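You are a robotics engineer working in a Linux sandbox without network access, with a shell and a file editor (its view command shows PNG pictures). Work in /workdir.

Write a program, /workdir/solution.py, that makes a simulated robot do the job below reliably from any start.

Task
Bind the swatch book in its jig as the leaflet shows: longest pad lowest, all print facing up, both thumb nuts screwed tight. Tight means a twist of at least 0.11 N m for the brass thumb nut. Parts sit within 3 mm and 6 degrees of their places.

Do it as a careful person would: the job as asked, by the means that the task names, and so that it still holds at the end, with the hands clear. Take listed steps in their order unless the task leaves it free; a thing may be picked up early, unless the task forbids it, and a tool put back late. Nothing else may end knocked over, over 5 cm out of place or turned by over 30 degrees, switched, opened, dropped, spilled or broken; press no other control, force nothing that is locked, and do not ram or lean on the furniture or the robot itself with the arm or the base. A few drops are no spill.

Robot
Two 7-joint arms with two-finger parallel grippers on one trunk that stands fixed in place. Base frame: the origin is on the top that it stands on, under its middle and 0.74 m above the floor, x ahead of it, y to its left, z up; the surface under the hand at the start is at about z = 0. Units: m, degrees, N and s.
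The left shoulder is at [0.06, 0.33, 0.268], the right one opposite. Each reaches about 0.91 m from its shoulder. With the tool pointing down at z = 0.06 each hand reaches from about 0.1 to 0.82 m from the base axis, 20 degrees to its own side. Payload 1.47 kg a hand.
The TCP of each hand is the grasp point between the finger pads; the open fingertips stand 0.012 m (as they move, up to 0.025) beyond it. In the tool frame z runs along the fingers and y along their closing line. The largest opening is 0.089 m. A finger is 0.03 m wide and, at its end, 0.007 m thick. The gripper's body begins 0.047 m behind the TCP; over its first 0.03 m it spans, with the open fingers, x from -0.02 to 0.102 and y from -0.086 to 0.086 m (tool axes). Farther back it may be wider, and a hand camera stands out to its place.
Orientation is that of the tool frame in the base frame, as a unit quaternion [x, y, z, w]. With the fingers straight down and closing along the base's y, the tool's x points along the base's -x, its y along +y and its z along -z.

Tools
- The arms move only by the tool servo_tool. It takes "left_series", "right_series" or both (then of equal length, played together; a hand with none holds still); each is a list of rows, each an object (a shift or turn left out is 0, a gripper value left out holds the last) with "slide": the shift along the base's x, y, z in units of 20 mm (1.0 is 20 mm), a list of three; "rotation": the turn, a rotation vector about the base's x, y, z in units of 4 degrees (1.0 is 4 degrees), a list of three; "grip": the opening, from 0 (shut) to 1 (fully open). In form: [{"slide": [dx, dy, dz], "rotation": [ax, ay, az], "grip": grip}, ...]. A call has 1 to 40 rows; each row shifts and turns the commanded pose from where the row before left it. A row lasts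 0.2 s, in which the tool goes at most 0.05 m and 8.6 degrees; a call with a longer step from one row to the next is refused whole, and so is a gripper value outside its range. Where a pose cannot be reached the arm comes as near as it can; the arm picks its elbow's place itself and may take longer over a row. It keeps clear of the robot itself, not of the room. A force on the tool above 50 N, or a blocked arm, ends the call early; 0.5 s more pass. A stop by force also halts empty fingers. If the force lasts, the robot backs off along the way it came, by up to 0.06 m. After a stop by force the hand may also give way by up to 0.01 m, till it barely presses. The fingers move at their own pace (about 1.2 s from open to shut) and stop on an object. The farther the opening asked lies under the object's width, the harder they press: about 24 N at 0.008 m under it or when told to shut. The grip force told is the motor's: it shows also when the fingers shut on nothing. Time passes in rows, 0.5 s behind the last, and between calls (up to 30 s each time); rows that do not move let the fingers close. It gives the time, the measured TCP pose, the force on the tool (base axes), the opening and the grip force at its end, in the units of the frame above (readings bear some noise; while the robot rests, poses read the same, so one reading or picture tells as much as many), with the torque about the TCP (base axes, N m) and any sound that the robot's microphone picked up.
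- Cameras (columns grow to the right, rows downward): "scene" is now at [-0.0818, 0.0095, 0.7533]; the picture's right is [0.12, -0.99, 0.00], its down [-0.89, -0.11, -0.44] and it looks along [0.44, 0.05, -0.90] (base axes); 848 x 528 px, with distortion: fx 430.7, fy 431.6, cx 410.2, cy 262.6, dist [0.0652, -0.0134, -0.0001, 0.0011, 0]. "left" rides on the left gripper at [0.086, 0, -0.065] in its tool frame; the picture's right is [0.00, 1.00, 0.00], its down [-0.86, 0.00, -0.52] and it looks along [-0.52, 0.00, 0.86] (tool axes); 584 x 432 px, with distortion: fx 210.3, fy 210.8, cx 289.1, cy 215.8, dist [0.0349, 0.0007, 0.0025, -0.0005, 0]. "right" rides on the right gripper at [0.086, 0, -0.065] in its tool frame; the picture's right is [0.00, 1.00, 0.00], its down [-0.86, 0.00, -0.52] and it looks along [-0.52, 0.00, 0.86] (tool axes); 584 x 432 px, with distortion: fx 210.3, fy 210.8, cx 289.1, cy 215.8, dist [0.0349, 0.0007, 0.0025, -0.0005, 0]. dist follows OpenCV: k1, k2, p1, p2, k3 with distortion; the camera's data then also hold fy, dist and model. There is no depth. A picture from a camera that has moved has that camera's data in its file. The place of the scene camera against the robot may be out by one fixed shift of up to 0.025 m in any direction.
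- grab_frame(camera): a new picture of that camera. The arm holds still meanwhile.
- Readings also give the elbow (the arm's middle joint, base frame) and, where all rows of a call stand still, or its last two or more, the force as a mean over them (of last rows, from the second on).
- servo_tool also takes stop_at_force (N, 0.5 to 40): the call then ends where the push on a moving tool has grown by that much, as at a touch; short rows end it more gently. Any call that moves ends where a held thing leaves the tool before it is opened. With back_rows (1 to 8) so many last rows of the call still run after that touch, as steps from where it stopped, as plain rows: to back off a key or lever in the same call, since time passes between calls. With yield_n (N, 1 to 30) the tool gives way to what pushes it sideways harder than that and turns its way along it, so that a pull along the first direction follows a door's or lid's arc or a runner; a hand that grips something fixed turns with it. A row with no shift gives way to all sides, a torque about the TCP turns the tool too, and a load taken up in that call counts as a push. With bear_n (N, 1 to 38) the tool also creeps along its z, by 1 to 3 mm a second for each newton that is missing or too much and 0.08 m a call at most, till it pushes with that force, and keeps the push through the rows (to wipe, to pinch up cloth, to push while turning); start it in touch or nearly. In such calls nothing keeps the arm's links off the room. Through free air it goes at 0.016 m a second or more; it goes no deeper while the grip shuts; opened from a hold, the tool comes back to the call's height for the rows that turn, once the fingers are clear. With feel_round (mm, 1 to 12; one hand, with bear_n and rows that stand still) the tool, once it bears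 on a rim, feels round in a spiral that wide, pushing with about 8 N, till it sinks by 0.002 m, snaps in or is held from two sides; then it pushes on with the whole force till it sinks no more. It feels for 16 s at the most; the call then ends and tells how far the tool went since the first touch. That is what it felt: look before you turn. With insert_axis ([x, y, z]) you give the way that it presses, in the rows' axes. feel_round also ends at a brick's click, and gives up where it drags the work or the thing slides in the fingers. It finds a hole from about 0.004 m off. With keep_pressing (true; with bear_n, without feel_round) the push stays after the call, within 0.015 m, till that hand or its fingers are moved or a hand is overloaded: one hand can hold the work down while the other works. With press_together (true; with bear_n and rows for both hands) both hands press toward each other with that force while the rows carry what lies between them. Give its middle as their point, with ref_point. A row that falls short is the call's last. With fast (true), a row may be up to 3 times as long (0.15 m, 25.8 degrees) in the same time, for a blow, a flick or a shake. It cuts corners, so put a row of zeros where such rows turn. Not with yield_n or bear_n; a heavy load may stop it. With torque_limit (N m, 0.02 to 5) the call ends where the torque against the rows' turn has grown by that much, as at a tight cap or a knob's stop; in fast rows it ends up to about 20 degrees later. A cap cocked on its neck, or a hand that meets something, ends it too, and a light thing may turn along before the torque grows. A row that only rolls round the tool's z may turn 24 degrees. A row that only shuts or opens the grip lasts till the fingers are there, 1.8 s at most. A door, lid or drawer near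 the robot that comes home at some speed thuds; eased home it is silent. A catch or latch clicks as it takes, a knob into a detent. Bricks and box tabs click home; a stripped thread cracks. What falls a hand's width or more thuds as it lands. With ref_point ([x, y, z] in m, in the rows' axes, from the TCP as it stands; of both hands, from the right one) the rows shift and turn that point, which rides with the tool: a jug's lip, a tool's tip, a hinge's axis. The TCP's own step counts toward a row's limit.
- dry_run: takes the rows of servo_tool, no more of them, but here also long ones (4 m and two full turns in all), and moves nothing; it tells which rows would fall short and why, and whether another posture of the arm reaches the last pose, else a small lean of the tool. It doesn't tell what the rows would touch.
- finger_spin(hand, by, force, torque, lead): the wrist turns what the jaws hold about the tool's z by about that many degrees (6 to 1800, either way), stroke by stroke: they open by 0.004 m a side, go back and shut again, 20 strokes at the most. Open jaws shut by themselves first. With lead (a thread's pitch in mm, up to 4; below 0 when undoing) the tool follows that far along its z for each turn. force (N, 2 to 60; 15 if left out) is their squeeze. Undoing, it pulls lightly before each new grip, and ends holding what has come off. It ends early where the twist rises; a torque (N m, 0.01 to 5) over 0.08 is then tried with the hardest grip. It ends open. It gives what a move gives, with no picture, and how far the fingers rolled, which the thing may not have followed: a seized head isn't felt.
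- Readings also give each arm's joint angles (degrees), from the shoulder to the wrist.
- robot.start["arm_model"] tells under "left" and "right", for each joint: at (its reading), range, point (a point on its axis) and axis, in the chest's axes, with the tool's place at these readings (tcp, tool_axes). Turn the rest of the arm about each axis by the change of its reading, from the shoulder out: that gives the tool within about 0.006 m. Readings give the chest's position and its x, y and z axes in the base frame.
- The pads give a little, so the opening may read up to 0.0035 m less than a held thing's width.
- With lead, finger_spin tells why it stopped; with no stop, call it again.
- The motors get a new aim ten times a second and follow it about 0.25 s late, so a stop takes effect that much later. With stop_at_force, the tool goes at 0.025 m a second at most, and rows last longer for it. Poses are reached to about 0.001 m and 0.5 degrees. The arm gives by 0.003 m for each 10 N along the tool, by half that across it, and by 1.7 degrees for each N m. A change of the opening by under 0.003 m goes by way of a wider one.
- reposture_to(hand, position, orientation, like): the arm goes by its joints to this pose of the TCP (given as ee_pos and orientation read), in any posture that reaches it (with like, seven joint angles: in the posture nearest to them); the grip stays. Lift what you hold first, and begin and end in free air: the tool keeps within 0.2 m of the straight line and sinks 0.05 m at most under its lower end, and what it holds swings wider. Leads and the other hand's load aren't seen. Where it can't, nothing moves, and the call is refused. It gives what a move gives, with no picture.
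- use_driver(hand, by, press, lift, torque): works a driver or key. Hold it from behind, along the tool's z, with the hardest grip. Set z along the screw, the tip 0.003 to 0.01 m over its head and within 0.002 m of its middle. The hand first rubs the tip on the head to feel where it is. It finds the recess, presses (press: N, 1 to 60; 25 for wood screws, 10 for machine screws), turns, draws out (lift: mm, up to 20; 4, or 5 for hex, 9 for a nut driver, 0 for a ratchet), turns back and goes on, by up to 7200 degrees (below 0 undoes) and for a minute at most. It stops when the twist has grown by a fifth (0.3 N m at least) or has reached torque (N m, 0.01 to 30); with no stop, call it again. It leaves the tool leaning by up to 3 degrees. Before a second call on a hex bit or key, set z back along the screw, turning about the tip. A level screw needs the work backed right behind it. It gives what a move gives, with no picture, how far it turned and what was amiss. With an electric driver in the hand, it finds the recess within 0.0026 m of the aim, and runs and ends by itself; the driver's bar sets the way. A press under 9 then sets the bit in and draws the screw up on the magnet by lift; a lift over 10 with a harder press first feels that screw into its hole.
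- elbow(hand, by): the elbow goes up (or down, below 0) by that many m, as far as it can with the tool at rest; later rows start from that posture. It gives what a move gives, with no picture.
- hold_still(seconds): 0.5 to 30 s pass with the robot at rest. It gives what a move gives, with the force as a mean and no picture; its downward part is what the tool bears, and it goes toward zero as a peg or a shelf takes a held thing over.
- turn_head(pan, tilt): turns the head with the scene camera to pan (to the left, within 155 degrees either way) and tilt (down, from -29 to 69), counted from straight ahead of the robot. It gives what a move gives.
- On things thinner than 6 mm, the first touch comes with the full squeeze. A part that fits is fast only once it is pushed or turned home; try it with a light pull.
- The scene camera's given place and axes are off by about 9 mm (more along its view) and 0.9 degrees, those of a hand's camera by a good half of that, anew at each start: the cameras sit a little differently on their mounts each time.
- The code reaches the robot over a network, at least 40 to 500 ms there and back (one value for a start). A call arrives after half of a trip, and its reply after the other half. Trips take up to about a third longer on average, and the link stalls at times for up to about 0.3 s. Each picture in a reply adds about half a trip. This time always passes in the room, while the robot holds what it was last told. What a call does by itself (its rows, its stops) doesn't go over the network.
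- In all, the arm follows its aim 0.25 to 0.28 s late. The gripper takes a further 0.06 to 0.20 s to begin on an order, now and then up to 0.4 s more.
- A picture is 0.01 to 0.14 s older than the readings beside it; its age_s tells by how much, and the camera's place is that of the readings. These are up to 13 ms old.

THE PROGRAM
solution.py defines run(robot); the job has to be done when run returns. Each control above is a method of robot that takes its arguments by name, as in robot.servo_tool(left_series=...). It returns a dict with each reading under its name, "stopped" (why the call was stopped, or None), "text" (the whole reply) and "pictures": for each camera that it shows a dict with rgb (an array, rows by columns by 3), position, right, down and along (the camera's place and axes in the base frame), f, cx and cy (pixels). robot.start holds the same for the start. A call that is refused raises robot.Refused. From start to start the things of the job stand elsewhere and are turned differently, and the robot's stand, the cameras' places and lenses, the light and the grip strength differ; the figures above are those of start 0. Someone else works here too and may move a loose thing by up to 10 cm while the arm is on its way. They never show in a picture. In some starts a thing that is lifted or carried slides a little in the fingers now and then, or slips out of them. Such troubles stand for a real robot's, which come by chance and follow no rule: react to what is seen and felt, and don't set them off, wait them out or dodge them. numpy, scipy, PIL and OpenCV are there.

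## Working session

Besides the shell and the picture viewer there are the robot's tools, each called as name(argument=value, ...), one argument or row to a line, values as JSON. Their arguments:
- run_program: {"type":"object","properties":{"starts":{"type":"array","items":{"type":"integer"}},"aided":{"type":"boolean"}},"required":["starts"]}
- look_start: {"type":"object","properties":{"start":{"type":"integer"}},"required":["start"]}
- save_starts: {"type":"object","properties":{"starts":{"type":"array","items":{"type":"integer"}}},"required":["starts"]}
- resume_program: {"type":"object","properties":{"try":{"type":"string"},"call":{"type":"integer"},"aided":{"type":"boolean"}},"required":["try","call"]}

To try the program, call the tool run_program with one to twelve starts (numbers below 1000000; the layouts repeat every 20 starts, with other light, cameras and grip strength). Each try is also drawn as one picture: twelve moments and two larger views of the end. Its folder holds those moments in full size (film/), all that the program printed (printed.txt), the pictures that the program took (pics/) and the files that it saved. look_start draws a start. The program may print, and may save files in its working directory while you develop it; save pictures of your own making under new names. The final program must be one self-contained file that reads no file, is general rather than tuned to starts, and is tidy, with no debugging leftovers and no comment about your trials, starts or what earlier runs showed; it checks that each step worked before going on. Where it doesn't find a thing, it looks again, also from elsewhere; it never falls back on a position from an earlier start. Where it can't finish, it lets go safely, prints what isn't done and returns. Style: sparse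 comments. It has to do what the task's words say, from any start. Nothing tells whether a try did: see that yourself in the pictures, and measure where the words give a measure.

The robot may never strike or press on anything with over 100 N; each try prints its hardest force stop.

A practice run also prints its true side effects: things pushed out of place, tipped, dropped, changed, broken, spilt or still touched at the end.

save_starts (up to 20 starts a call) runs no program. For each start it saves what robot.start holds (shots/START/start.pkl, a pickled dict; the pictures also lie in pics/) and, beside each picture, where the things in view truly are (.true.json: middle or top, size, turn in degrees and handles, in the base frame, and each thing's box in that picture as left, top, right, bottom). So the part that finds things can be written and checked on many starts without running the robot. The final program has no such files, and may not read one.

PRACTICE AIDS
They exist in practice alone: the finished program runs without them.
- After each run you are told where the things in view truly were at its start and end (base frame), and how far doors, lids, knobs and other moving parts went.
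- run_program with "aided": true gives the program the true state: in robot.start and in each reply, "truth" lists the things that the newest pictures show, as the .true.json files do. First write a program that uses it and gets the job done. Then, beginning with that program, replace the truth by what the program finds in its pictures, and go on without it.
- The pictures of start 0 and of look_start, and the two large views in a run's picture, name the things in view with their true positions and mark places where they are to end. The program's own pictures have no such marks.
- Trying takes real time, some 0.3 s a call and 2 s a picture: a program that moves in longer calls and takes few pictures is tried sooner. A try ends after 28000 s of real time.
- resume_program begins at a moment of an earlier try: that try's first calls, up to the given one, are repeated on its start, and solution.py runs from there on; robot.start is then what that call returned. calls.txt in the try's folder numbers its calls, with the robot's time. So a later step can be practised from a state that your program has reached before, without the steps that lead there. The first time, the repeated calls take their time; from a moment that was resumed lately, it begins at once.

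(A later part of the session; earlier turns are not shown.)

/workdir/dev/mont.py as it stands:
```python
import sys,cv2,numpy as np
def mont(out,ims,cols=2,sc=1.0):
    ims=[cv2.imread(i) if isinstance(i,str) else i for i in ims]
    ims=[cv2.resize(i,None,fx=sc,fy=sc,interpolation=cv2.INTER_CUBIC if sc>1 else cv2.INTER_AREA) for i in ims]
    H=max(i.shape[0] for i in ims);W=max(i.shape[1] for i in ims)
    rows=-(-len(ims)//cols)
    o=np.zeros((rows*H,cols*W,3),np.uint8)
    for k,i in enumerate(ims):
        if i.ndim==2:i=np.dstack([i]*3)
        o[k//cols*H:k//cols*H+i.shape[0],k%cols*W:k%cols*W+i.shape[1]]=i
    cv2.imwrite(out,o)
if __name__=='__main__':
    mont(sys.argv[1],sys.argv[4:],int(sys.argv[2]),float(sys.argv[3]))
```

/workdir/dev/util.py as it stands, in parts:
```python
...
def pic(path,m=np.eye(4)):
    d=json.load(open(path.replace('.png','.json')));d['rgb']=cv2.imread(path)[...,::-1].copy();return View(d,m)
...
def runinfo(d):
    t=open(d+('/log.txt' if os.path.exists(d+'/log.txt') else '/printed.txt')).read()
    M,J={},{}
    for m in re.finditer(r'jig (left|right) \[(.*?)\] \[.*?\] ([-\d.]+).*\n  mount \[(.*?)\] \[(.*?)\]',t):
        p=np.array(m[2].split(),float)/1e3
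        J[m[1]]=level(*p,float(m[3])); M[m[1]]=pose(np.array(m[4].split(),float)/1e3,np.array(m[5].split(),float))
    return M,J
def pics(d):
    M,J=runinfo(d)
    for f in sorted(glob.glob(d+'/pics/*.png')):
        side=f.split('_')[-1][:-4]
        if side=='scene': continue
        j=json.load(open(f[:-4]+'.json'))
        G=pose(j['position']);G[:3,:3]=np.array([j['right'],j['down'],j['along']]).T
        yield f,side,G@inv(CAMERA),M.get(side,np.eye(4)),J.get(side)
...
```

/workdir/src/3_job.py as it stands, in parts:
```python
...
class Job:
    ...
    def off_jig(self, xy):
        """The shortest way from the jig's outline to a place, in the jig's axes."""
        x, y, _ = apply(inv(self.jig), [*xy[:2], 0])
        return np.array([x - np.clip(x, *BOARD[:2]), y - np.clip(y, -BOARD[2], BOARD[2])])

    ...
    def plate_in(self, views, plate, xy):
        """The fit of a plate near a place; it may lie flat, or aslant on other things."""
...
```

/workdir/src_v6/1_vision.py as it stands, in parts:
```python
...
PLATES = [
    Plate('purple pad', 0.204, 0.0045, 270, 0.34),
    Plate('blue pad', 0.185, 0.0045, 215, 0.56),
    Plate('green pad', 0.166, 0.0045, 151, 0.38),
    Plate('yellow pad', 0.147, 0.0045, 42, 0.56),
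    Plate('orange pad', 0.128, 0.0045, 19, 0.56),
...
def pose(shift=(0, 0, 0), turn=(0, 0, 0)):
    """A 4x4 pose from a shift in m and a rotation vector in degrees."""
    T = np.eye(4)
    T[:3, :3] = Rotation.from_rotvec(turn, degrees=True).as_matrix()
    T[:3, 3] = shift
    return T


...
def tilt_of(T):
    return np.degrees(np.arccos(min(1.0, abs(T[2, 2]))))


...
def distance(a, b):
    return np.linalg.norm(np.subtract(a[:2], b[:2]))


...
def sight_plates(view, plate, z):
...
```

```bash
cd /workdir && cat src/2_arm.py; cat dev/refit.py
```

```text
FLIP = pose(turn=(180, 0, 0))
CAMERA = pose((0.086, 0, -0.065), Rotation.from_euler('xyz', (-31.12, 0, 90), degrees=True).as_rotvec(degrees=True))
WIDE, OPEN, NARROW, SHUT = 1.0, 0.82, 0.38, 0.0
TRAVEL_HEIGHT = 0.10
FINGER = np.array([[side * x, y, z] for side in (-1, 1) for x, y, z in
                   ((0.015, -0.001, 0.001), (0.015, 0.008, 0.001), (0.02, -0.004, -0.075), (0.02, 0.02, -0.075))])
KEEP_OUT = [((0.06, 0.33), 0.225), ((0.06, -0.33), 0.225), ((0, 0), 0.19)]
NUDGES = np.array([length * heading(angle) for length in np.arange(0, 0.35, 0.003) for angle in range(-90, 91, 10)])


def upright(xy, z, yaw):
    """The tool with its fingers down and its camera towards yaw."""
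    return level(*xy[:2], z, yaw) @ FLIP


def raised(T, height):
    return pose((0, 0, height)) @ T


def clear_of_robot(xy):
    """The nearest place that is not too close to the arms' bases or the trunk for a hand that points down."""
    spots = np.asarray(xy[:2]) + NUDGES
    free = np.all([np.linalg.norm(spots - centre, axis=1) >= room for centre, room in KEEP_OUT], axis=0)
    return spots[free.argmax()]


def finger_length(gap):
    """How far the fingertips stand beyond the TCP at this opening."""
    return np.interp(gap, [0, 0.016, 0.027, 0.044, 0.058, 0.067, 0.076, 0.089],
                     [0.0245, 0.0254, 0.0253, 0.0238, 0.0217, 0.0197, 0.0169, 0.0123])


def fingertips(T, *gaps):
    """Points on the ends of both fingers at these openings."""
    return apply(T, [[x, side * (gap / 2 + y), finger_length(gap)]
                     for gap, side, x, y in product(gaps, (-1, 1), np.linspace(-0.015, 0.015, 7), (0, 0.004, 0.008))])


def backed(T, length):
    return T @ pose((0, 0, -length))


def spiral(T, press):
    """A way that circles out from a pose while pressing down a little, so that a hole finds over a ledge."""
    return [pose((*(0.0014 * k / 16 * heading(45 * k)), -press)) @ T for k in range(17)]


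class Arm:
    """pose is where the tool is; aim is the commanded pose, about which it scatters from move to move."""

    def __init__(self, robot, side):
        self.robot, self.side = robot, side
        self.sign = 1 if side == 'left' else -1
        self.base = np.array([0.06, 0.33 * self.sign])
        self.mount, self.bias = np.eye(4), np.zeros(3)
        self.slopes, self.misses = np.diag([0.1, 0.3, 0.1, 0.3, 0.3]), np.zeros(5)
        self.parked, self.stance = False, None
        self.note(robot.start)

    def note(self, reply, expected=None):
        self.reading = np.array(reply[self.side + '_ee_pos'])
        self.pose = pose(self.reading + self.bias)
        self.pose[:3, :3] = Rotation.from_quat(reply[self.side + '_orientation']).as_matrix()
        self.gap = reply[self.side + '_finger_gap']
        self.force = np.array(reply[self.side + '_contact_force'])
        self.joints = reply[self.side + '_joint angles']
        self.stopped = reply['stopped']
        if 'sound' in reply['text'] or self.stopped: log('   ', self.side, reply['time_s'], np.round(self.pose[:3, 3], 4), self.force, [l[:110] for l in reply['text'].split('\n') if l.startswith(('sound', 'stopped'))])  #D
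        if expected is None or self.stopped or np.abs(self.pose - expected).max() > 0.015:
            self.aim, self.readings = self.pose.copy(), 1
        else:
            miss = (self.pose - expected)[:3, 3]
            fresh = np.linalg.norm((expected - self.aim)[:3, 3]) > 0.025 or np.abs(miss).max() > 0.002
            self.readings = 1.3 if fresh else min(self.readings + 1, 4)
            self.aim = pose(miss / self.readings) @ expected

    def tool_in(self, view):
        """The tool's pose by its camera's; all readings so far tell the camera's offset from their own level bias."""
        seen = view.given @ inv(CAMERA)
        self.slopes = np.vstack([self.slopes, np.c_[seen[:3, :3], np.eye(3, 2)]])
        self.misses = np.r_[self.misses, seen[:3, 3] - self.reading]
        self.offset = np.linalg.lstsq(self.slopes, self.misses, rcond=None)[0]  #D
        return seen @ pose(-np.linalg.lstsq(self.slopes, self.misses, rcond=None)[0][:3])

    def look(self):
        view = View(self.robot.grab_frame(camera=self.side)['pictures'][self.side], self.mount)
        seen = self.tool_in(view)
        change = 0.6 * (seen - self.pose)[:3, 3]
        self.bias = self.bias + change
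        self.pose = seen
        self.aim[:3, 3] += change
        self.aim[:3, :3] = seen[:3, :3]
        for side in (-1, 1):
            view.hide(apply(seen, (FINGER + [0, self.gap / 2, finger_length(self.gap)]) * [1, side, 1]))
        return view

    def roll(self, T):
        """The wrist's turn against the plane of the arm."""
        return wrap(yaw_of(T) - bearing(T[:2, 3] - self.base))

    def effort(self, T):
        return distance(T[:, 3], self.base) + 0.1 * ramp(abs(self.roll(T)), 120, 170)

    def rows(self, way, step, turn_step=8):
        rows = []
        for a, b in zip([self.aim, *way], way):
            shift, turn = b[:3, 3] - a[:3, 3], turn_of(b @ inv(a))
            count = int(np.ceil(max(np.linalg.norm(shift) / step, np.linalg.norm(turn) / turn_step, 1e-6)))
            rows += [{'slide': (shift / count / 0.02).tolist(), 'rotation': (turn / count / 4).tolist()}] * count
        return rows

    def servo(self, rows, **options):
        return self.robot.servo_tool(**{self.side + '_series': rows}, **options)

    def move(self, *way, step=0.03, grip=None, **limits):
        """Goes through the poses in straight lines; tells whether it got to the end."""
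        rows = self.rows(way, step) + [{}]
        if grip is not None:
            rows[0] = dict(rows[0], grip=grip)
        for first in range(0, len(rows), 40):
            reply = self.servo(rows[first:first + 40], **limits)
            if reply['stopped']:
                break
        self.note(reply, way[-1])
        self.parked = False
        if not self.stopped and np.abs(self.pose - way[-1])[:3, 3].max() > 0.004: log('    SHORT', self.side, np.round(way[-1][:3, 3], 3), np.round((self.pose - way[-1])[:3, 3], 4), self.joints)  #D
        return not self.stopped and np.linalg.norm((self.pose - way[-1])[:3, 3]) < 0.008

    def rise(self, z=TRAVEL_HEIGHT, **options):
        self.move(raised(self.aim, max(0, z - self.aim[2, 3])), **options)

    def grip(self, opening):
        self.note(self.servo([{'grip': opening}]), self.aim)

    def feel_in(self):
        """Bears down and feels round for a hole."""
        self.note(self.servo([{}] * 3, bear_n=8, feel_round=3, insert_axis=[0, 0, -1]))

    def spin(self, by, **options):
        reply = self.robot.finger_spin(hand=self.side, by=by, **options)
        self.note(reply)
        log('  spin', options, reply['fingers rolled'], np.round(self.pose[:3, 3], 4), self.gap)  #D
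        return reply['fingers rolled']

    def reaches(self, *way):
        rows = self.rows(way, 0.2, 60)
        text = self.robot.dry_run(**{self.side + '_series': rows})['text']
        if not text.startswith('every'): log('    dry', self.side, np.round(way[-1][:3, 3], 3), round(yaw_of(way[-1])), text[:140])  #D
        return text.startswith('every row is in reach')

    def route(self, target, floor=lambda xy: TRAVEL_HEIGHT):
        """Up, across around the robot's bases without winding the wrist over its stop, and down to the target."""
        start = self.aim
        first, last = (floor(T[:2, 3]) - T[2, 3] for T in (start, target))
        way = [raised(start, first)] if first > 0.005 else []
        winding = self.roll(target) - self.roll(start)
        count = int(max(distance(start[:, 3], target[:, 3]) / 0.04, abs(winding) / 24))
        for share in np.linspace(0, 1, count + 2)[1:-1]:
            xy = clear_of_robot(start[:2, 3] + share * (target[:2, 3] - start[:2, 3]))
            yaw = self.roll(start) + share * winding + bearing(xy - self.base)
            way.append(upright(xy, floor(xy) - (1 - share) * min(first, 0) - share * min(last, 0), yaw))
        return way + ([raised(target, last)] if last > 0.005 else []) + [target]

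    def travel(self, target, **options):
        return self.move(*self.route(target), step=0.045, **options)

    def unfold(self, azimuth, radius, z, roll):
        """Goes by the joints to a pose in free air, with the elbow up."""
        if self.aim[2, 3] < 0.23 or self.aim[0, 3] > 0.42:
            xy = clear_of_robot([min(self.aim[0, 3], 0.40), self.aim[1, 3]])
            self.travel(upright(xy, max(0.24, self.aim[2, 3]), yaw_of(self.aim)))
        target = upright(self.base + radius * heading(azimuth), z, azimuth + roll)
        like = [float(angle) for angle in (-self.sign * azimuth, 0, 0, 130, 0, 50, self.sign * roll)]
        orientation = Rotation.from_matrix(target[:3, :3]).as_quat().tolist()
        try:
            self.note(self.robot.reposture_to(hand=self.side, position=target[:3, 3].tolist(),
                                              orientation=orientation, like=like))
        except self.robot.Refused:
            log('    REFUSED', self.side, like, self.joints)  #D
            self.travel(target)
        self.parked = False

    def lay_level(self, short, z):
        """Points the hand at the other arm, camera up, so far short of the midline."""
        self.stance = upright((0.39, 0.17 * self.sign), z, -90 * self.sign)
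        self.unfold(0, 0.33, 0.24, self.roll(self.stance))
        self.move(*self.route(self.stance), self.stance @ pose((0.17 - short, 0, 0), (0, 90, 0)), step=0.02)
        log('  level', self.side, np.round(self.pose[:3, 3], 3), self.joints)  #D

    def stand_up(self):
        if self.stance is not None:
            self.move(backed(self.aim, 0.05), self.stance, step=0.02)
            self.stance = None

    def park(self):
        if not self.parked:
            self.stand_up()
            self.unfold(60 * self.sign, 0.40, 0.30, 60)
            self.parked = True
# every first look at a plate in these runs: the height and support that the present code finds
import sys; sys.path.insert(0,'/workdir/dev')
from util import *
from multiprocessing import Pool
log=lambda *a:None
def one(d):
    M,J=runinfo(d); out=[]
    job=Job.__new__(Job); job.jigs={'r':J['right']}; job.fastened=set(); job.bound=[]
    for f,side,T,m,j in pics(d):
        if abs(T[2,3]-0.13)<0.005:
            v=pic(f,m)
            for plate in PLATES[:6]:
                for s in sight_plates(v,plate,0.0165)[:1]:
                    if s.score>0.6 and distance(s.xy,T[:,3])<0.17 and np.linalg.norm(job.off_jig(s.xy))>0.05 and s.xy[0]<0.56:
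                        F=job.plate_in([v],plate,s.xy)
                        out.append((d[-7:],os.path.basename(f),plate.name,round(distance(s.xy,T[:,3]),2),round(F.pose[2,3]*1e3,1),round(tilt_of(F.pose),1),round(merit(F),2)))
    return out
with Pool(4) as p: R=sum(p.map(one,sys.argv[1:]),[])
print(len(R))
for r in R:
    if abs(r[4]-16.5)>0.3 or r[6]<1.6: print(r)
```

```bash
cd /workdir && sed -n 335,570p src/3_job.py
```

```text
        return turned(flat, middle, np.degrees(np.arctan([dy, -dx, 0])), (0, 0, height))

    def settle(self, views, plate, found):
        """Shadows bias a free fit, so one that rests on something is preferred where it is as good."""
        middle = apply(found.pose, middle_of(plate))
        places = views[0].on_plane(views[0].project(middle), np.array([0, REST_TOP]) + plate.thickness)
        starts = [lying(plate, place[:2], yaw_of(found.pose), place[2]) for place in places]
        fits = [fit_plate(views, plate, T, [0.003, 0.003, 1e-4, 0.1, 0.1, 2], FINE[1:]) for T in starts
                if tilt_of(found.pose) < 12 and abs(T[2, 3] - middle[2]) < 0.016
                and self.lack(apply(T, face_of(plate, -0.005))) < 0]
        if merit(found) < 1.6 and self.ground(apply(found.pose, face_of(plate))).any():
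            starts = [self.leaning(plate, found.pose, margin) for margin in (0.002, 0.008)]
            fits += [fit_plate(views, plate, T, [0.003, 0.003, 0.001, 2, 1, 2], FINE[1:]) for T in starts]
        for flat in fits: show('   flat', flat)  #D
        return max(fits + [found], key=lambda one: full_merit(one) - 0.1 * (one is found))

    def worth(self, plate, found):
        return merit(found, 'head' if self.on_posts(plate, found.pose) else 'holes') * (-0.004 < found.pose[2, 3] < 0.1)

    def examine_plate(self, plate, seen):
        """Measures a plate from above, and also from the side unless it plainly lies flat on a rest."""
        for z in (LOOK_HEIGHT, LOOK_HEIGHT, 0.17, 0.11):
            yaw = along(seen.yaw, yaw_of(self.jig))
            arm = self.hands_for(seen.xy, yaw)[0]
            view = self.look_at(arm, seen.xy, yaw, z)
            near = [s for s in sight_plates(view, plate, REST_TOP + plate.thickness) if distance(s.xy, seen.xy) < 0.2]
            if not near or near[0].xy[0] > 0.6:
                return None
            centred, seen = distance(near[0].xy, arm.pose[:, 3]) < 0.08, near[0]
            found = self.plate_in([view], plate, seen.xy)
            if self.worth(plate, found) < 1.6 or tilt_of(found.pose) > 2 or found.pose[2, 3] < REST_TOP:
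                if not centred and distance(clear_of_robot(seen.xy), arm.pose[:, 3]) > 0.04 and seen.xy[0] < LOOK_LIMIT:
                    continue
                aside = 0.06 * heading(yaw - 90) * (1 if arm.pose[0, 3] < 0.4 else -1)
                found = self.plate_in([view, self.look_at(arm, arm.pose[:2, 3] + aside, yaw, z)], plate, seen.xy)
            if self.worth(plate, found) > 1.3:
                self.hints[plate.name] = Sighting(1, apply(found.pose, middle_of(plate))[:2], yaw_of(found.pose))
                return arm, found.pose, view

    def slide(self, arm, name, spot, shift, by_edge=False):
        """Slides a thing with shut fingertips on its top or behind its edge, leaning them close to the arm's base."""
        point, yaw = spot[:3, 3], yaw_of(spot)
        log('  push' if by_edge else '  slide', name, np.round(point, 3), np.round(shift, 3))  #D
        self.go(arm, upright(clear_of_robot(point), LOOK_HEIGHT, yaw), grip=SHUT)
        axis = np.array([*heading(yaw), 0]) * -np.sign(heading(yaw + 90) @ (point[:2] - arm.base))
        for lean in (0, 25, 35, 45):
            touch = backed(pose(point, lean * axis) @ upright((0, 0), 0, yaw), finger_length(0))
            way = [raised(backed(touch, 0.05), 0.02), raised(touch, 0.04)]
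            if arm.reaches(*way, touch, pose((*shift, 0)) @ touch):
                break
        else:
            raise Setback(f'the {name} is out of reach')
        arm.move(*way)
        if not by_edge:
            arm.move(raised(touch, -0.007), step=0.0025, stop_at_force=2.5)
            pressed = raised(arm.aim, -0.0012)
            arm.move(pressed, pose((*shift, 0)) @ pressed, step=0.003, **({} if lean else {'bear_n': 5}))
        elif arm.move(touch, step=0.004, stop_at_force=4):
            arm.move(pose((*shift, 0)) @ touch, step=0.003, stop_at_force=9)
        log('  dragged', lean, np.round(arm.pose[:3, 3] - touch[:3, 3], 3), arm.force)  #D
        arm.move(raised(backed(arm.aim, 0.02), 0.035))
        self.hints[name] = Sighting(1, point[:2] + shift, yaw)
        self.balked = []

    def draw_out(self, arm, plate, T, view, shift):
        """Slides a plate along the rails of its rest, or first a plate that is in its way."""
        middle, length = apply(T, middle_of(plate)), np.linalg.norm(shift)
        for other in PLATES[len(self.bound):]:
            for seen in sight_plates(view, other, middle[2])[:other != plate]:
                ahead, aside = (seen.xy - middle[:2]) @ shift / length, (seen.xy - middle[:2]) @ T[:2, 0]
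                lacking = length + WIDTH + 0.024 - ahead
                if seen.score > 0.4 and ahead > 0.03 and abs(aside) < 0.1 and lacking > 0.004:
                    arm, T, view = self.find_plate(other)
                    return self.draw_out(arm, other, T, view, shift / length * (lacking + 0.006))
        self.slide(arm, plate.name, T @ pose(middle_of(plate)), shift)

    def things(self, view, points, plate):
        """Which of these points lie on something other than the table, the jig and that plate."""
        return (clutter(view, points, plate).ravel() > 0.6) & (self.ground(points) == 0)

    def ways_out(self, plate, T, view):
        """Shifts of a plate with their costs, low where it ends on bare table, in reach and with room to grip it."""
        face, inner = apply(T, face_of(plate, 0.003)), apply(T, face_of(plate, -0.002))
        low = face[:, 2] - plate.thickness < REST_TOP - 0.003
        to_posts = (self.post_tips[:, None] - inner[inner[:, 2] < self.post_tips[0, 2] - 0.002]).reshape(-1, 3)[:, :2]
        face[:, 2] = REST_TOP / 2
        middle = apply(T, middle_of(plate))
        room = beside(level(*middle, yaw_of(T)), 0.03, 0.05)
        for length, angle in product((0.025, 0.04, 0.06, 0.085, 0.11, 0.14, 0.18), range(0, 360, 10)):
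            shift = np.array([*(length * heading(yaw_of(T) + angle)), 0])
            sweep = [face + share * shift for share in np.linspace(0, 1, 9)]
            over_jig = [np.mean(self.ground(points) > 0) for points in sweep]
            if max(over_jig) < over_jig[0] + 0.04:
                struck = np.mean([min(1, np.sum(self.things(view, points, plate) & low) / 4) for points in sweep[1:]])
                ahead, aside = (to_posts @ heading(yaw_of(T) + angle + turn) for turn in (0, 90))
                caught = np.any((ahead > 0) & (ahead < length) & (abs(aside) < 0.003))
                stuck = int(over_jig[-1] > 0 or self.ground(room + shift).any()) + 2 * caught
                remote = distance(middle + shift, clear_of_robot(middle + shift)) + max(0, middle[0] + shift[0] - 0.48)
                crowding = clutter(view, room + shift, plate).mean() + clutter(view, sweep[-1], plate).mean()
                yield length + (0.15 + 2 * length) * struck + 0.5 * stuck + 4 * remote + 0.4 * crowding, shift[:2]

    def on_top(self, plate, T):
        """Where shut fingertips get a hold on a plate: in its middle, or as high up its slope as they have room."""
        face, middle = apply(T, face_of(plate)), apply(T, middle_of(plate))
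        choices = [(np.inf, level(*middle, yaw_of(T)))]
        for point in face:
            spot = level(*point, yaw_of(T))
            spot[2, 3] = face[(abs(apply(inv(spot), face)[:, :2]) < [0.015, 0.007]).all(1), 2].max()
            if self.lack(apply(spot, SHUT_TIPS)) < -0.001:
                choices.append((0.06 * distance(point, middle) - spot[2, 3], spot))
        return min(choices, key=lambda choice: choice[0])[1]

    def behind(self, plate, T, view, shift):
        """Where shut fingertips get behind an edge of a plate so that it goes that way without turning, if anywhere."""
        skew = wrap(4 * (bearing(shift) - yaw_of(T))) / 4
        frame = level(*apply(T, middle_of(plate))[:2], 0, bearing(shift) - skew)
        x, y, z = apply(inv(frame) @ T, face_of(plate)).T
        line = x.min() * np.tan(np.radians(skew))
        start = (x - TAPER * z).min() - 0.011 - plate.thickness * np.sin(np.radians(tilt_of(T)))
        for aside in line + np.array([0, 0.006, -0.006, 0.012, -0.012]) if abs(skew) < 25 else ():
            spot = level(*apply(frame, [start, aside, REST_TOP / 2]), along(yaw_of(frame) + 90, 45))
            lane = np.vstack([apply(spot, SHUT_TIPS) + [*(share * shift), 0] for share in np.linspace(0, 1, 12)])
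            spot[2, 3] = max(self.ground(lane).max(), NUT_HEIGHT * (self.things(view, lane, plate).sum() > 3)) + 0.0008
            met = y[(abs(y - aside) < 0.015) & (x < x.min() + 0.005) & (z > spot[2, 3] + 0.002)]
            if len(met) and met.min() - 0.002 < line < met.max() + 0.002:
                return spot

    def push_out(self, arm, plate, T, view):
        """Slides a fallen plate into the open: best by an edge, and not again in a way that has not done it."""
        top, choices = self.on_top(plate, T), []
        dragging = 0.1 + 0.01 * tilt_of(T) + 0.12 * sum(not old.by_edge for old in self.slides)
        for cost, shift in self.ways_out(plate, T, view):
            edge = self.behind(plate, T, view, shift)
            choices.append((cost + dragging, Slide(top, shift, False)))
            if edge is not None:
                slanting = abs(wrap(2 * (bearing(shift) - yaw_of(edge) - 90))) / 2 * (edge[2, 3] > 0.002)
                cramped = distance(edge[:, 3], clear_of_robot(edge[:, 3]))
                choices.append((cost + 0.006 * slanting + 2 * cramped, Slide(edge, shift, True)))
        if not choices:
            raise Setback(f'the {plate.name} is hemmed in')
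        _, slide = min(choices, key=lambda choice: choice[0] + 0.2 * sum(alike(choice[1], old) for old in self.slides))
        log('  cost', round(_, 2))  #D
        self.slides.append(slide)
        self.slide(arm, plate.name, *slide)
        self.hints[plate.name] = Sighting(1, apply(T, middle_of(plate))[:2] + slide.shift, yaw_of(T))

    def neighbours(self, view, plate):
        """A test that tells of points whether one of them lies under the top of another plate on a rest."""
        others = np.zeros_like(view.clear)
        for other in PLATES[len(self.bound):]:
            for seen in sight_plates(view, other, REST_TOP + other.thickness)[:other != plate]:
                cv2.drawContours(others, [seen.outline], 0, int(seen.score > 0.4), -1)

        def test(points):
            over = sample(others, view.project(points * [1, 1, 0] + [0, 0, REST_TOP + plate.thickness])[None])[0] > 0
            return np.any(over & (points[:, 2] < REST_TOP + GIVE) & (self.ground(points) == 0))
        return test

    def plate_grasps(self, plate, T, view):
        """The grasps that have room for the fingers, the one nearest to the plate's middle first."""
        T = raised(T, max(0, plate.thickness - apply(T, corners_of(plate))[:, 2].min()))
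        nuts = [seen for seen in self.loose_nuts(view) if seen.score > 0.6]
        blocked, choices = self.neighbours(view, plate), []
        for offset in np.arange(-0.024, 0.061, 0.012):
            x = middle_of(plate)[0] + offset
            grasp = grasp_of(T, x)
            body = apply(grasp, [[0, side * 0.086, -0.04] for side in (-1, 1)])
            grasp = raised(grasp, max(0, self.lack(body) + 0.001, self.lack(fingertips(grasp, *CLOSING)) - GIVE))
            tips = fingertips(grasp, *CLOSING)
            bite = -apply(inv(T), fingertips(grasp, WIDTH))[:, 2].mean()
            spare = np.clip(-self.lack(tips) - REST_TOP, 0, 0.004) * (tilt_of(T) > 8)
            low = grasp[2, 3] < finger_length(WIDTH) + 0.008
            crowding = low * clutter(view, beside(grasp, 0.033, 0.046), plate).mean()
            crowding += any(distance(tip, nut.xy) < 0.011 for tip, nut in product(tips, nuts))
            holds = bite > 0.0045 and bite - max(0, self.lack(tips)) > min(plate.thickness - 0.0007, 0.003)
            untried = all(distance(grasp[:, 3], other[:, 3]) > 0.02 for other in self.balked)
            if -0.088 < x < -0.026 and holds and untried and not blocked(tips):
                choices.append((abs(offset) + 10 * (BITE - bite) + 0.3 * crowding, backed(grasp, -spare)))
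        return [grasp for _, grasp in sorted(choices, key=lambda choice: choice[0])]

    def grasp_for(self, arm, plate, T, view):
        grasps = self.plate_grasps(plate, T, view)[:3]
        return next((grasp for grasp in grasps if arm.reaches(*arm.route(backed(grasp, 0.035)), grasp)), None)

    def pick_plate(self, nearer, plate, T, view):
        """Grips a plate and gives the hand and the plate's pose in it, or nothing where it first had to be slid."""
        arm, farther, hover = nearer, self.other(nearer), None
        if tilt_of(T) > 15 and distance(T[:, 3], farther.base) < 0.65 and self.plate_grasps(plate, T, view):
            if self.grasp_for(nearer, plate, T, view) is None:
                arm = farther
                self.look_at(arm, apply(T, middle_of(plate)), yaw_of(T))
        for _ in range(4):
            grasp = self.grasp_for(arm, plate, T, view)
            if grasp is None:
                return self.free_plate(nearer, plate, T, view)
            if hover is not None and distance(backed(grasp, 0.035)[:, 3], hover[:, 3]) < 0.014:
                break
            hover = backed(grasp, 0.035)
            arm.travel(hover, grip=OPEN)
            views = [arm.look()]
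            found = self.settle(views, plate, fit_plate(views, plate, T, [0.003, 0.003, 0.004, 3, 3, 2], [16] + FINE))
            show('  low', found)  #D
            if merit(found) < 1.15:
                raise Setback(f'the {plate.name} has moved')
            T = found.pose
        arm.move(backed(grasp, 0.03), backed(grasp, 0.018))
        arm.move(grasp, step=0.004, stop_at_force=5)
        if not arm.stopped and arm.pose[2, 3] > grasp[2, 3] + 0.0008:
            arm.move(grasp, stop_at_force=5)
        gripped = arm.pose[2, 3] < grasp[2, 3] + 0.0025
        if not gripped and not arm.stopped and distance(grasp[:, 3], arm.base) < NEAREST:
            arm.move(backed(grasp, 0.035))
            return self.free_plate(arm, plate, T, view)
        for opening in (0.6, 0.5):
            if gripped:
                arm.grip(opening)
                gripped = abs(arm.gap - WIDTH) < 0.0035
        log('  grip', np.round((inv(grasp) @ arm.pose)[:3, 3] * 1e3, 1), arm.gap, arm.force)  #D
        if not gripped:
            self.balked.append(grasp)
            arm.grip(OPEN)
            arm.move(backed(grasp, 0.035))
            raise Setback(f'the {plate.name} was not gripped')
        self.carried, self.balked, self.slides = (arm, grasp, OPEN), [], []
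        held = inv(arm.pose) @ T
        if tilt_of(T) > 3:
            top = max(corners_of(plate), key=lambda corner: apply(T, corner)[2])
            arm.move(level(*apply(T, top), yaw_of(T)) @ pose(-top) @ inv(held), step=0.01)
        return arm, held

    def free_plate(self, arm, plate, T, view):
        middle = apply(T, middle_of(plate))
        offset = middle[:2] - arm.base
        on_rest = tilt_of(T) < 8 and middle[2] - plate.thickness > REST_TOP - 0.005 and self.off_jig(middle).any()
        blocked, flank = self.neighbours(view, plate), grid((-0.09, -0.025), (0.033, 0.046)) - [0, 0, BITE]
        flanked = [side for side in (-1, 1) if blocked(apply(T, flank * [1, side, 1]))]
```

```bash
cd /workdir && sed -n 570,770p src/3_job.py; cat dev/util.py; cat dev/debug.py
```

```text
        flanked = [side for side in (-1, 1) if blocked(apply(T, flank * [1, side, 1]))]
        log('  free', on_rest, flanked, round(np.linalg.norm(offset), 3))  #D
        if on_rest and np.linalg.norm(offset) < NEAREST + 0.01:
            outward = T[:2, 1] * np.sign(T[:2, 1] @ offset)
            needed = np.sqrt(NEAREST ** 2 - min(0.2, abs(T[:2, 0] @ offset)) ** 2) - outward @ offset
            self.draw_out(arm, plate, T, view, outward * np.clip(needed, 0.02, 0.1))
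        elif on_rest and flanked:
            self.draw_out(arm, plate, T, view, -0.024 * flanked[0] * T[:2, 1])
        else:
            self.push_out(arm, plate, T, view)

    def in_hand(self, arm, plate, held):
        """Measures how the plate sits in the fingers now."""
        view = arm.look()
        self.check_hold(arm, plate.name, WIDTH)
        between = inv(held)[:3, 3] * [1, 0, 0]
        starts = (turned(arm.pose @ held, between, (0, pitch, 0), (slide, 0, 0))
                  for slide, pitch in [(0, 0), (0.008, 0), (-0.008, 0), (0, 10), (0, -10), (0, 22), (0, -22)])
        slack = [0.006, 0.002, 0.006, 1.5, 6, 1]
        found = best_of((fit_plate([view], plate, T, slack, [24, 16] + FINE, between[0]) for T in starts), merit, 1.45)
        now = inv(arm.pose) @ found.pose
        log('  held', np.round((FLIP @ now @ pose(between))[:3, 3] * 1e3, 1), np.round(turn_of(FLIP @ now), 1), 'off', np.round((inv(self.jigs[arm]) @ found.pose)[:3, 3] * 1e3, 1), brief(found), arm.gap)  #D
        if merit(found) < 1.15 or tilt_of(now) > 15:
            raise Setback(f'the {plate.name} sits badly in the fingers')
        return now

    def print_up(self, arm, plate, T, view):
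        """Whether a plate's print is up; unless that is plain, the camera takes a closer look."""
        if lettering(view, T, plate) > 1.6 * PRINTED:
            return True
        tail, yaw = apply(T, [HOLE_INSET - plate.length, 0, 0]), along(yaw_of(T), yaw_of(arm.aim))
        view = self.look_at(arm, tail[:2] - 0.03 * heading(yaw), yaw, TRAVEL_HEIGHT, WIDE)
        return lettering(view, T, plate) > PRINTED

    def turn_over(self, plate, giver, held):
        """Shows a plate's underside to the other hand, which takes it over unless that side is the blank one."""
        taker, x = self.other(giver), inv(held)[0, 3]
        for arm, short in ((giver, 0.016), (taker, 0.06)):
            arm.lay_level(short, 0.06 + plate.length + x)
            self.check_hold(giver, plate.name, WIDTH)
        taker.grip(OPEN)
        view, underside = taker.look(), giver.pose @ held @ pose((0, 0, -plate.thickness)) @ FLIP
        found = fit_plate([view], plate, underside, [0.006, 0.003, 0.004, 2, 4, 2], [16] + FINE, x)
        show('  under', found); log('   ', np.round((inv(underside) @ found.pose)[:3, 3] * 1e3, 1), np.round(turn_of(inv(underside) @ found.pose), 1))  #D
        holder, contrast = giver, lettering(view, found.pose, plate)
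        if merit(found) < 1.15 or not contrast:
            raise Setback(f'the underside of the {plate.name} was not seen')
        if contrast > PRINTED:
            x = apply(inv(found.pose), giver.pose[:3, 3])[0] + (0.035 if x < -0.05 else -0.035)
            grasp = found.pose @ pose((x, 0, finger_length(WIDTH) - BITE)) @ FLIP
            if taker.move(backed(grasp, 0.025)) and taker.move(grasp, step=0.004, stop_at_force=5):
                taker.grip(0.5)
            log('  taken', np.round((inv(grasp) @ taker.pose)[:3, 3] * 1e3, 1), taker.gap, taker.force, giver.gap)  #D
            if abs(taker.gap - WIDTH) > 0.0035:
                taker.grip(OPEN)
                raise Setback(f'the {plate.name} was not handed over')
            holder, origin, held = taker, self.carried[1] @ held, inv(taker.pose) @ found.pose
            self.carried = taker, origin @ inv(held), OPEN
            giver.grip(OPEN)
        self.other(holder).park()
        holder.stand_up()
        return holder, held

    def thread(self, arm, plate, held):
        """Carries a plate over the posts, lowers it down them and lets go."""
        at = lambda height: raised(self.jigs[arm], height + plate.thickness) @ inv(held)
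        height = lambda: (inv(self.jigs[arm]) @ arm.pose @ held)[2, 3] - plate.thickness
        landing = self.stack + BITE - plate.thickness - 0.0005
        for _ in range(4):
            arm.move(*arm.route(at(POST_LENGTH + 0.03)))
            held = self.in_hand(arm, plate, held)
            if arm.stopped or not all(arm.move(at(POST_LENGTH + above)) for above in (0.014, 0.01)):
                continue
            held = self.in_hand(arm, plate, held)
            if not all(arm.move(at(POST_LENGTH + above)) for above in (0.006, 0.003)):
                self.check_hold(arm, plate.name, WIDTH)
                continue
            arm.move(at(landing), step=0.002, stop_at_force=3.5)
            for _ in range(3):
                log('  down to', round(height() * 1e3, 1), round((height() - self.stack) * 1e3, 1), arm.force)  #D
                self.check_hold(arm, plate.name, WIDTH)
                if height() < landing + 0.0015:
                    break
                arm.move(*spiral(arm.aim, 0.001), at(landing), step=0.002, stop_at_force=5)
            slack = [1e-5, 0.002, 0.003, 1.5, 4, 1]
            found = fit_plate([arm.look()], plate, arm.pose @ held, slack, [16] + FINE, inv(held)[0, 3])
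            self.check_hold(arm, plate.name, WIDTH)
            log('  lowered', np.round((inv(self.jigs[arm]) @ found.pose)[:3, 3] * 1e3, 1), brief(found))  #D
            if found.support.get('side', 0) > 0.55 and self.on_posts(plate, found.pose):
                log('  release at', round((height() - self.stack) * 1e3, 1), arm.force)  #D
                self.carried = None
                return arm.grip(OPEN)
        raise Setback(f'the {plate.name} did not go onto the posts')

    def bind(self, plate):
        for _ in range(12):
            arm, T, view = self.find_plate(plate)
            if self.on_posts(plate, T):
                break
            right_way_up = self.print_up(arm, plate, T, view)
            picked = self.pick_plate(arm, plate, T, view)
            if picked:
                arm, held = picked if right_way_up else self.turn_over(plate, *picked)
                self.thread(arm, plate, held)
                break
        else:
            raise Setback(f'the {plate.name} could not be got at')
        self.seat(arm, plate)
        self.bound.append(plate)

    def press_home(self, arm, place):
        """Works a plate down the posts with the fingertips; tells whether it is felt to lie on the stack."""
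        touch = upright(apply(place, [-0.021, 0, 0]), place[2, 3] + finger_length(0), yaw_of(place))
        arm.move(raised(touch, TRAVEL_HEIGHT - touch[2, 3]), grip=SHUT)
        arm.grip(SHUT)
        for lap in range(4):
            wiggle, force = (spiral(arm.aim, 0.002), 12) if lap else ([], 5)
            arm.move(*wiggle, raised(touch, -0.003), step=0.003, stop_at_force=force)
            log('  pressed to', arm.side, round((arm.pose[2, 3] - touch[2, 3]) * 1e3, 1), arm.force)  #D
            if arm.pose[2, 3] < touch[2, 3] + 0.0012:
                break
        home = arm.pose[2, 3] < touch[2, 3] + 0.0012
        arm.rise()
        return home

    def seat(self, arm, plate):
        """Checks that the plate lies flat and straight on the stack, and puts that right."""
        middle, felt = middle_of(plate), False
        self.hints[plate.name] = Sighting(1, apply(self.jig, middle)[:2], yaw_of(self.jig))
        for remaining in (3, 2, 1, 0):
            view = self.look_at(arm, apply(self.jigs[arm], middle), yaw_of(self.jigs[arm]), TRAVEL_HEIGHT)
            self.track_posts(arm, view)
            place = raised(self.jigs[arm], self.stack + plate.thickness)
            found = fit_plate([view], plate, place, [0.003, 0.003, 0.006, 1.5, 3, 2], [16] + FINE)
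            if merit(found, 'head') < 1.3:
                found = self.plate_in([view], plate, apply(place, middle)) or found
            log('  seat', np.round((inv(place) @ found.pose)[:3, 3] * 1e3, 1), np.round(turn_of(inv(place) @ found.pose), 1), brief(found))  #D
            if merit(found, 'head') < 1.1 or not self.on_posts(plate, found.pose):
                break
            error = inv(place) @ found.pose
            if not felt and (error[2, 3] > 0.0025 or plate == PLATES[-1]):
                felt = self.press_home(arm, place)
            elif abs(yaw_of(error)) * plate.length > 0.16 and remaining:
                self.square(arm, place, middle[0], 0.004)
            elif self.print_up(arm, plate, found.pose, view):
                return
            else:
                raise Lost(f'no print is to be seen on the {plate.name}')
        raise Setback(f'the {plate.name} is not seated on the stack')

    def square(self, arm, top, x, depth):
        """Squeezes the sides of the stack, so deep under its top, to line the plates up."""
        grasp = top @ pose((x, 0, finger_length(WIDTH) - depth)) @ FLIP
        self.go(arm, raised(grasp, depth + 0.008), grip=OPEN)
        if arm.move(grasp, step=0.004, stop_at_force=5):
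            arm.grip(0.6)
            arm.grip(OPEN)
        arm.rise()

    def square_book(self):
        arm = next((arm for arm in self.arms if not arm.parked), self.arms[0])
        self.square(arm, raised(self.jigs[arm], self.stack), -0.05, self.stack - 0.001)

    # Thumb nuts

    def loose_nuts(self, view):
        belief = lambda xy: (1 - 0.5 * ramp(xy[0], 0.5, 0.6)) * (1 if self.off_jig(xy).any() else 0.6)
        return [seen._replace(score=seen.score * belief(seen.xy)) for seen in sight_nuts(view)
                if all(distance(ray_to(view, seen, tip[2])[0], tip) > 0.007 for tip in self.post_tips)]

    def nut_places(self, views):
        """Where the rays to brass patches meet at a height at which a nut can rest; a pictured nut is higher."""
        heights, places = np.arange(0, 0.065, 0.001), []
        sightings = [[ray_to(view, seen, heights) for seen in self.loose_nuts(view)] for view in views]
        for first, second in combinations(sightings, 2):
            for a, b in product(first, second):
                gaps = np.linalg.norm(a - b, axis=1)
                place = (a + b)[gaps.argmin()] / 2
                resting = 0.001 < -self.lack(place[None]) < (0.012 if place[0] > 0.52 else 0.026)
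                if gaps.min() < 0.004 and resting and all(distance(place, other) > 0.008 for other in places):
                    places.append(place)
        return places

    def examine_nut(self, seen):
        """Measures where a nut is and which way up."""
        arm = self.hands_for(seen.xy, 90)[0]
        views = [self.look_at(arm, seen.xy, 90, LOOK_HEIGHT, WIDE)]
        near = [s for s in self.loose_nuts(views[0]) if distance(s.xy, seen.xy) < 0.14]
        if not near:
            return None
        xy = max(near, key=lambda s: s.score - 3 * distance(s.xy, seen.xy)).xy
        views += [self.look_at(arm, xy + [0, ahead], 90, 0.09, WIDE) for ahead in (0.02, -0.07)]
        for place in sorted(self.nut_places(views[::-1]), key=lambda place: distance(place, xy))[:4]:
            found = fit_nut(views[1:], place)
            if nut_support(found) < 0.6 and place[2] < 0.016 and self.off_jig(place).any():
                either = fit_one_of_two(views[1:], place)
                found = either if nut_support(either) > 0.7 else found
            log('  nut?', np.round(place * 1e3), np.round(found.pose[:3, 3] * 1e3, 1), round(bearing(found.pose[:, 2])), round(tilt_of(found.pose)), brief(found))  #D
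            T, view = found.pose, views[2]
            on_print = T[2, 3] > self.jig[2, 3] + self.stack + 0.003
            if nut_support(found) > (0.42 if on_print else 0.55) and self.lack(T[None, :3, 3]) < 0:
import json,sys,glob,os,time,pickle
sys.path.insert(0,'/workdir/dev')
from mont import mont
for _f in sorted(glob.glob('/workdir/src/*.py')): exec(open(_f).read())
exec(open("/workdir/dev/debug.py").read()); log=print
np.set_printoptions(suppress=True,linewidth=200,precision=2)
def pic(path,m=np.eye(4)):
    d=json.load(open(path.replace('.png','.json')));d['rgb']=cv2.imread(path)[...,::-1].copy();return View(d,m)
def drawfit(v,edges,T,sc=2,box=None):
    im=cv2.resize(v.rgb[...,::-1].copy(),None,fx=sc,fy=sc,interpolation=cv2.INTER_CUBIC)
    for e in edges:
        for p,q,f in zip(v.project(apply(T,e.points)),e.pixels,e.found):
            cv2.circle(im,tuple(np.round((p+.5)*sc-.5).astype(int).tolist()),0 if sc<4 else 1,(0,255,0),-1)
            if f: cv2.circle(im,tuple(np.round((q+.5)*sc-.5).astype(int).tolist()),0 if sc<4 else 1,(0,0,255),-1)
    if box is not None: im=im[box[1]*sc:box[3]*sc,box[0]*sc:box[2]*sc]
    return im
import re
def runinfo(d):
    t=open(d+('/log.txt' if os.path.exists(d+'/log.txt') else '/printed.txt')).read()
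    M,J={},{}
    for m in re.finditer(r'jig (left|right) \[(.*?)\] \[.*?\] ([-\d.]+).*\n  mount \[(.*?)\] \[(.*?)\]',t):
        p=np.array(m[2].split(),float)/1e3
        J[m[1]]=level(*p,float(m[3])); M[m[1]]=pose(np.array(m[4].split(),float)/1e3,np.array(m[5].split(),float))
    return M,J
def pics(d):
    M,J=runinfo(d)
    for f in sorted(glob.glob(d+'/pics/*.png')):
        side=f.split('_')[-1][:-4]
        if side=='scene': continue
        j=json.load(open(f[:-4]+'.json'))
        G=pose(j['position']);G[:3,:3]=np.array([j['right'],j['down'],j['along']]).T
        yield f,side,G@inv(CAMERA),M.get(side,np.eye(4)),J.get(side)
def callof(d,n):
    """call number of picture n"""
    ps=[int(os.path.basename(f)[:3]) for f in sorted(glob.glob(d+'/pics/*.png')) if not os.path.basename(f).startswith('000')]
    cs=[l.split() for l in open(d+'/calls.txt') if 'grab_frame' in l]
    return cs[ps.index(n)][:2]


np.set_printoptions(suppress=True, linewidth=220)
def log(*a):
    with open('log.txt', 'a') as f: f.write(" ".join(map(str, a)) + "\n")
def brief(F): return ' '.join(f'{k[:2]}{v:.2f}' for k, v in F.support.items())
def show(name, F):
    log(name, np.round(F.pose[:3, 3] * 1e3, 1), np.round(turn_of(inv(level(0, 0, 0, yaw_of(F.pose))) @ F.pose)[:2], 1), round(yaw_of(F.pose), 1), brief(F))
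```

```bash
cd /workdir && sed -n 296,337p src/3_job.py; ls runs | tail -20; nproc
```

```text
        return (self.ground(points) - points[:, 2]).max()

    # Pads and cover

    def on_posts(self, plate, T):
        error = inv(self.jig) @ T
        below_tips = error[2, 3] - plate.thickness < POST_LENGTH - 0.003
        return below_tips and np.linalg.norm(error[:2, 3]) < 0.004 and abs(yaw_of(error)) < 5

    def find_plate(self, plate):
        sight = lambda view: sight_plates(view, plate, REST_TOP + plate.thickness)
        return self.search(plate.name, sight, lambda seen: self.examine_plate(plate, seen))

    def plate_in(self, views, plate, xy):
        """The fit of a plate near a place; it may lie flat, or aslant on other things."""
        def starts():
            for view in views:
                for seen in [s for s in sight_plates(view, plate, top) if distance(s.xy, xy) < 0.2][:1]:
                    yield [lying(plate, seen.xy, seen.yaw + turn, top) for turn in (0, 180)]
                    yield poses_from_corners(view, plate, seen.outline)
            for seen in [s for s in sight_plates(views[0], plate, 0.03) if distance(s.xy, xy) < 0.2][:1]:
                flats = [lying(plate, seen.xy, seen.yaw + turn, 0.03) for turn in (0, 180)]
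                for tilt in ((0, 0, 0), (25, 0, 0), (-25, 0, 0), (0, -15, 0), (0, 15, 0)):
                    yield [turned(flat, middle_of(plate), tilt) for flat in flats]

        top = REST_TOP + plate.thickness
        slack = [0.008, 0.008, 0.015, 10, 10, 3]
        score = lambda found: self.worth(plate, found)
        found = best_of((max((fit_plate(views, plate, start, slack, [14] + FINE) for start in group), key=score)
                         for group in starts() if group), score, 1.7)
        if found: show(f'  hover{len(views)}', found)  #D
        return found and self.settle(views, plate, found)

    def leaning(self, plate, T, margin):
        """How a plate at that place would rest on the jig and the book, if its rim of that width does not bear."""
        middle, inner = middle_of(plate), face_of(plate, -margin)
        flat = lying(plate, apply(T, middle)[:2], yaw_of(T), plate.thickness)
        points = np.vstack([inner, corners_of(plate)]) - middle + [0, 0, 1]
        dx, dy, height = linprog([0, 0, 1], -points, -np.r_[self.ground(apply(flat, inner)), [0] * 4], bounds=(-1, 1)).x
        return turned(flat, middle, np.degrees(np.arctan([dy, -dx, 0])), (0, 0, height))

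    def settle(self, views, plate, found):
054_start1014
054_start49
054_start54
055_start54
056_start1014
056_start1022
056_start49
056_start54
057_start56
057_start57
057_start58
057_start59
057_start60
057_start61
057_start62
057_start63
057_start64
057_start65
057_start66
057_start67
2
```

```bash
cd /workdir && cat > dev/refit2.py <<'E'
# every first look at a plate in these runs: all hypotheses that settle weighs
import sys; sys.path.insert(0,'/workdir/dev')
import util
from util import *
from multiprocessing import Pool
util.log=lambda *a:None
C=[]
util.show=lambda n,F:C.append((n.strip(),round(F.pose[2,3]*1e3,1),round(tilt_of(F.pose),1),F.support))
def one(d):
    M,J=runinfo(d); out=[]
    job=Job.__new__(Job); job.jigs={'r':J['right']}; job.fastened=set(); job.bound=[]
    for f,side,T,m,j in pics(d):
        if abs(T[2,3]-0.13)<0.005:
            v=pic(f,m)
            for plate in PLATES[:6]:
                for s in sight_plates(v,plate,0.0165)[:1]:
                    if s.score>0.6 and distance(s.xy,T[:,3])<0.17 and np.linalg.norm(job.off_jig(s.xy))>0.05 and s.xy[0]<0.56:
                        C.clear()
                        F=job.plate_in([v],plate,s.xy)
                        out.append((d[-7:],os.path.basename(f),plate.name,round(distance(s.xy,T[:,3]),2),list(C)))
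    return out
with Pool(2) as p: R=sum(p.map(one,sys.argv[1:]),[])
pickle.dump(R,open('/tmp/refit.pkl','wb'))
print(len(R))
E
time timeout 560 python3 dev/refit2.py runs/057_start5[6-9] runs/057_start6[1-7] | tail -3
```

```text
165
real	0m58.937s
user	1m49.889s
sys	0m1.195s
```

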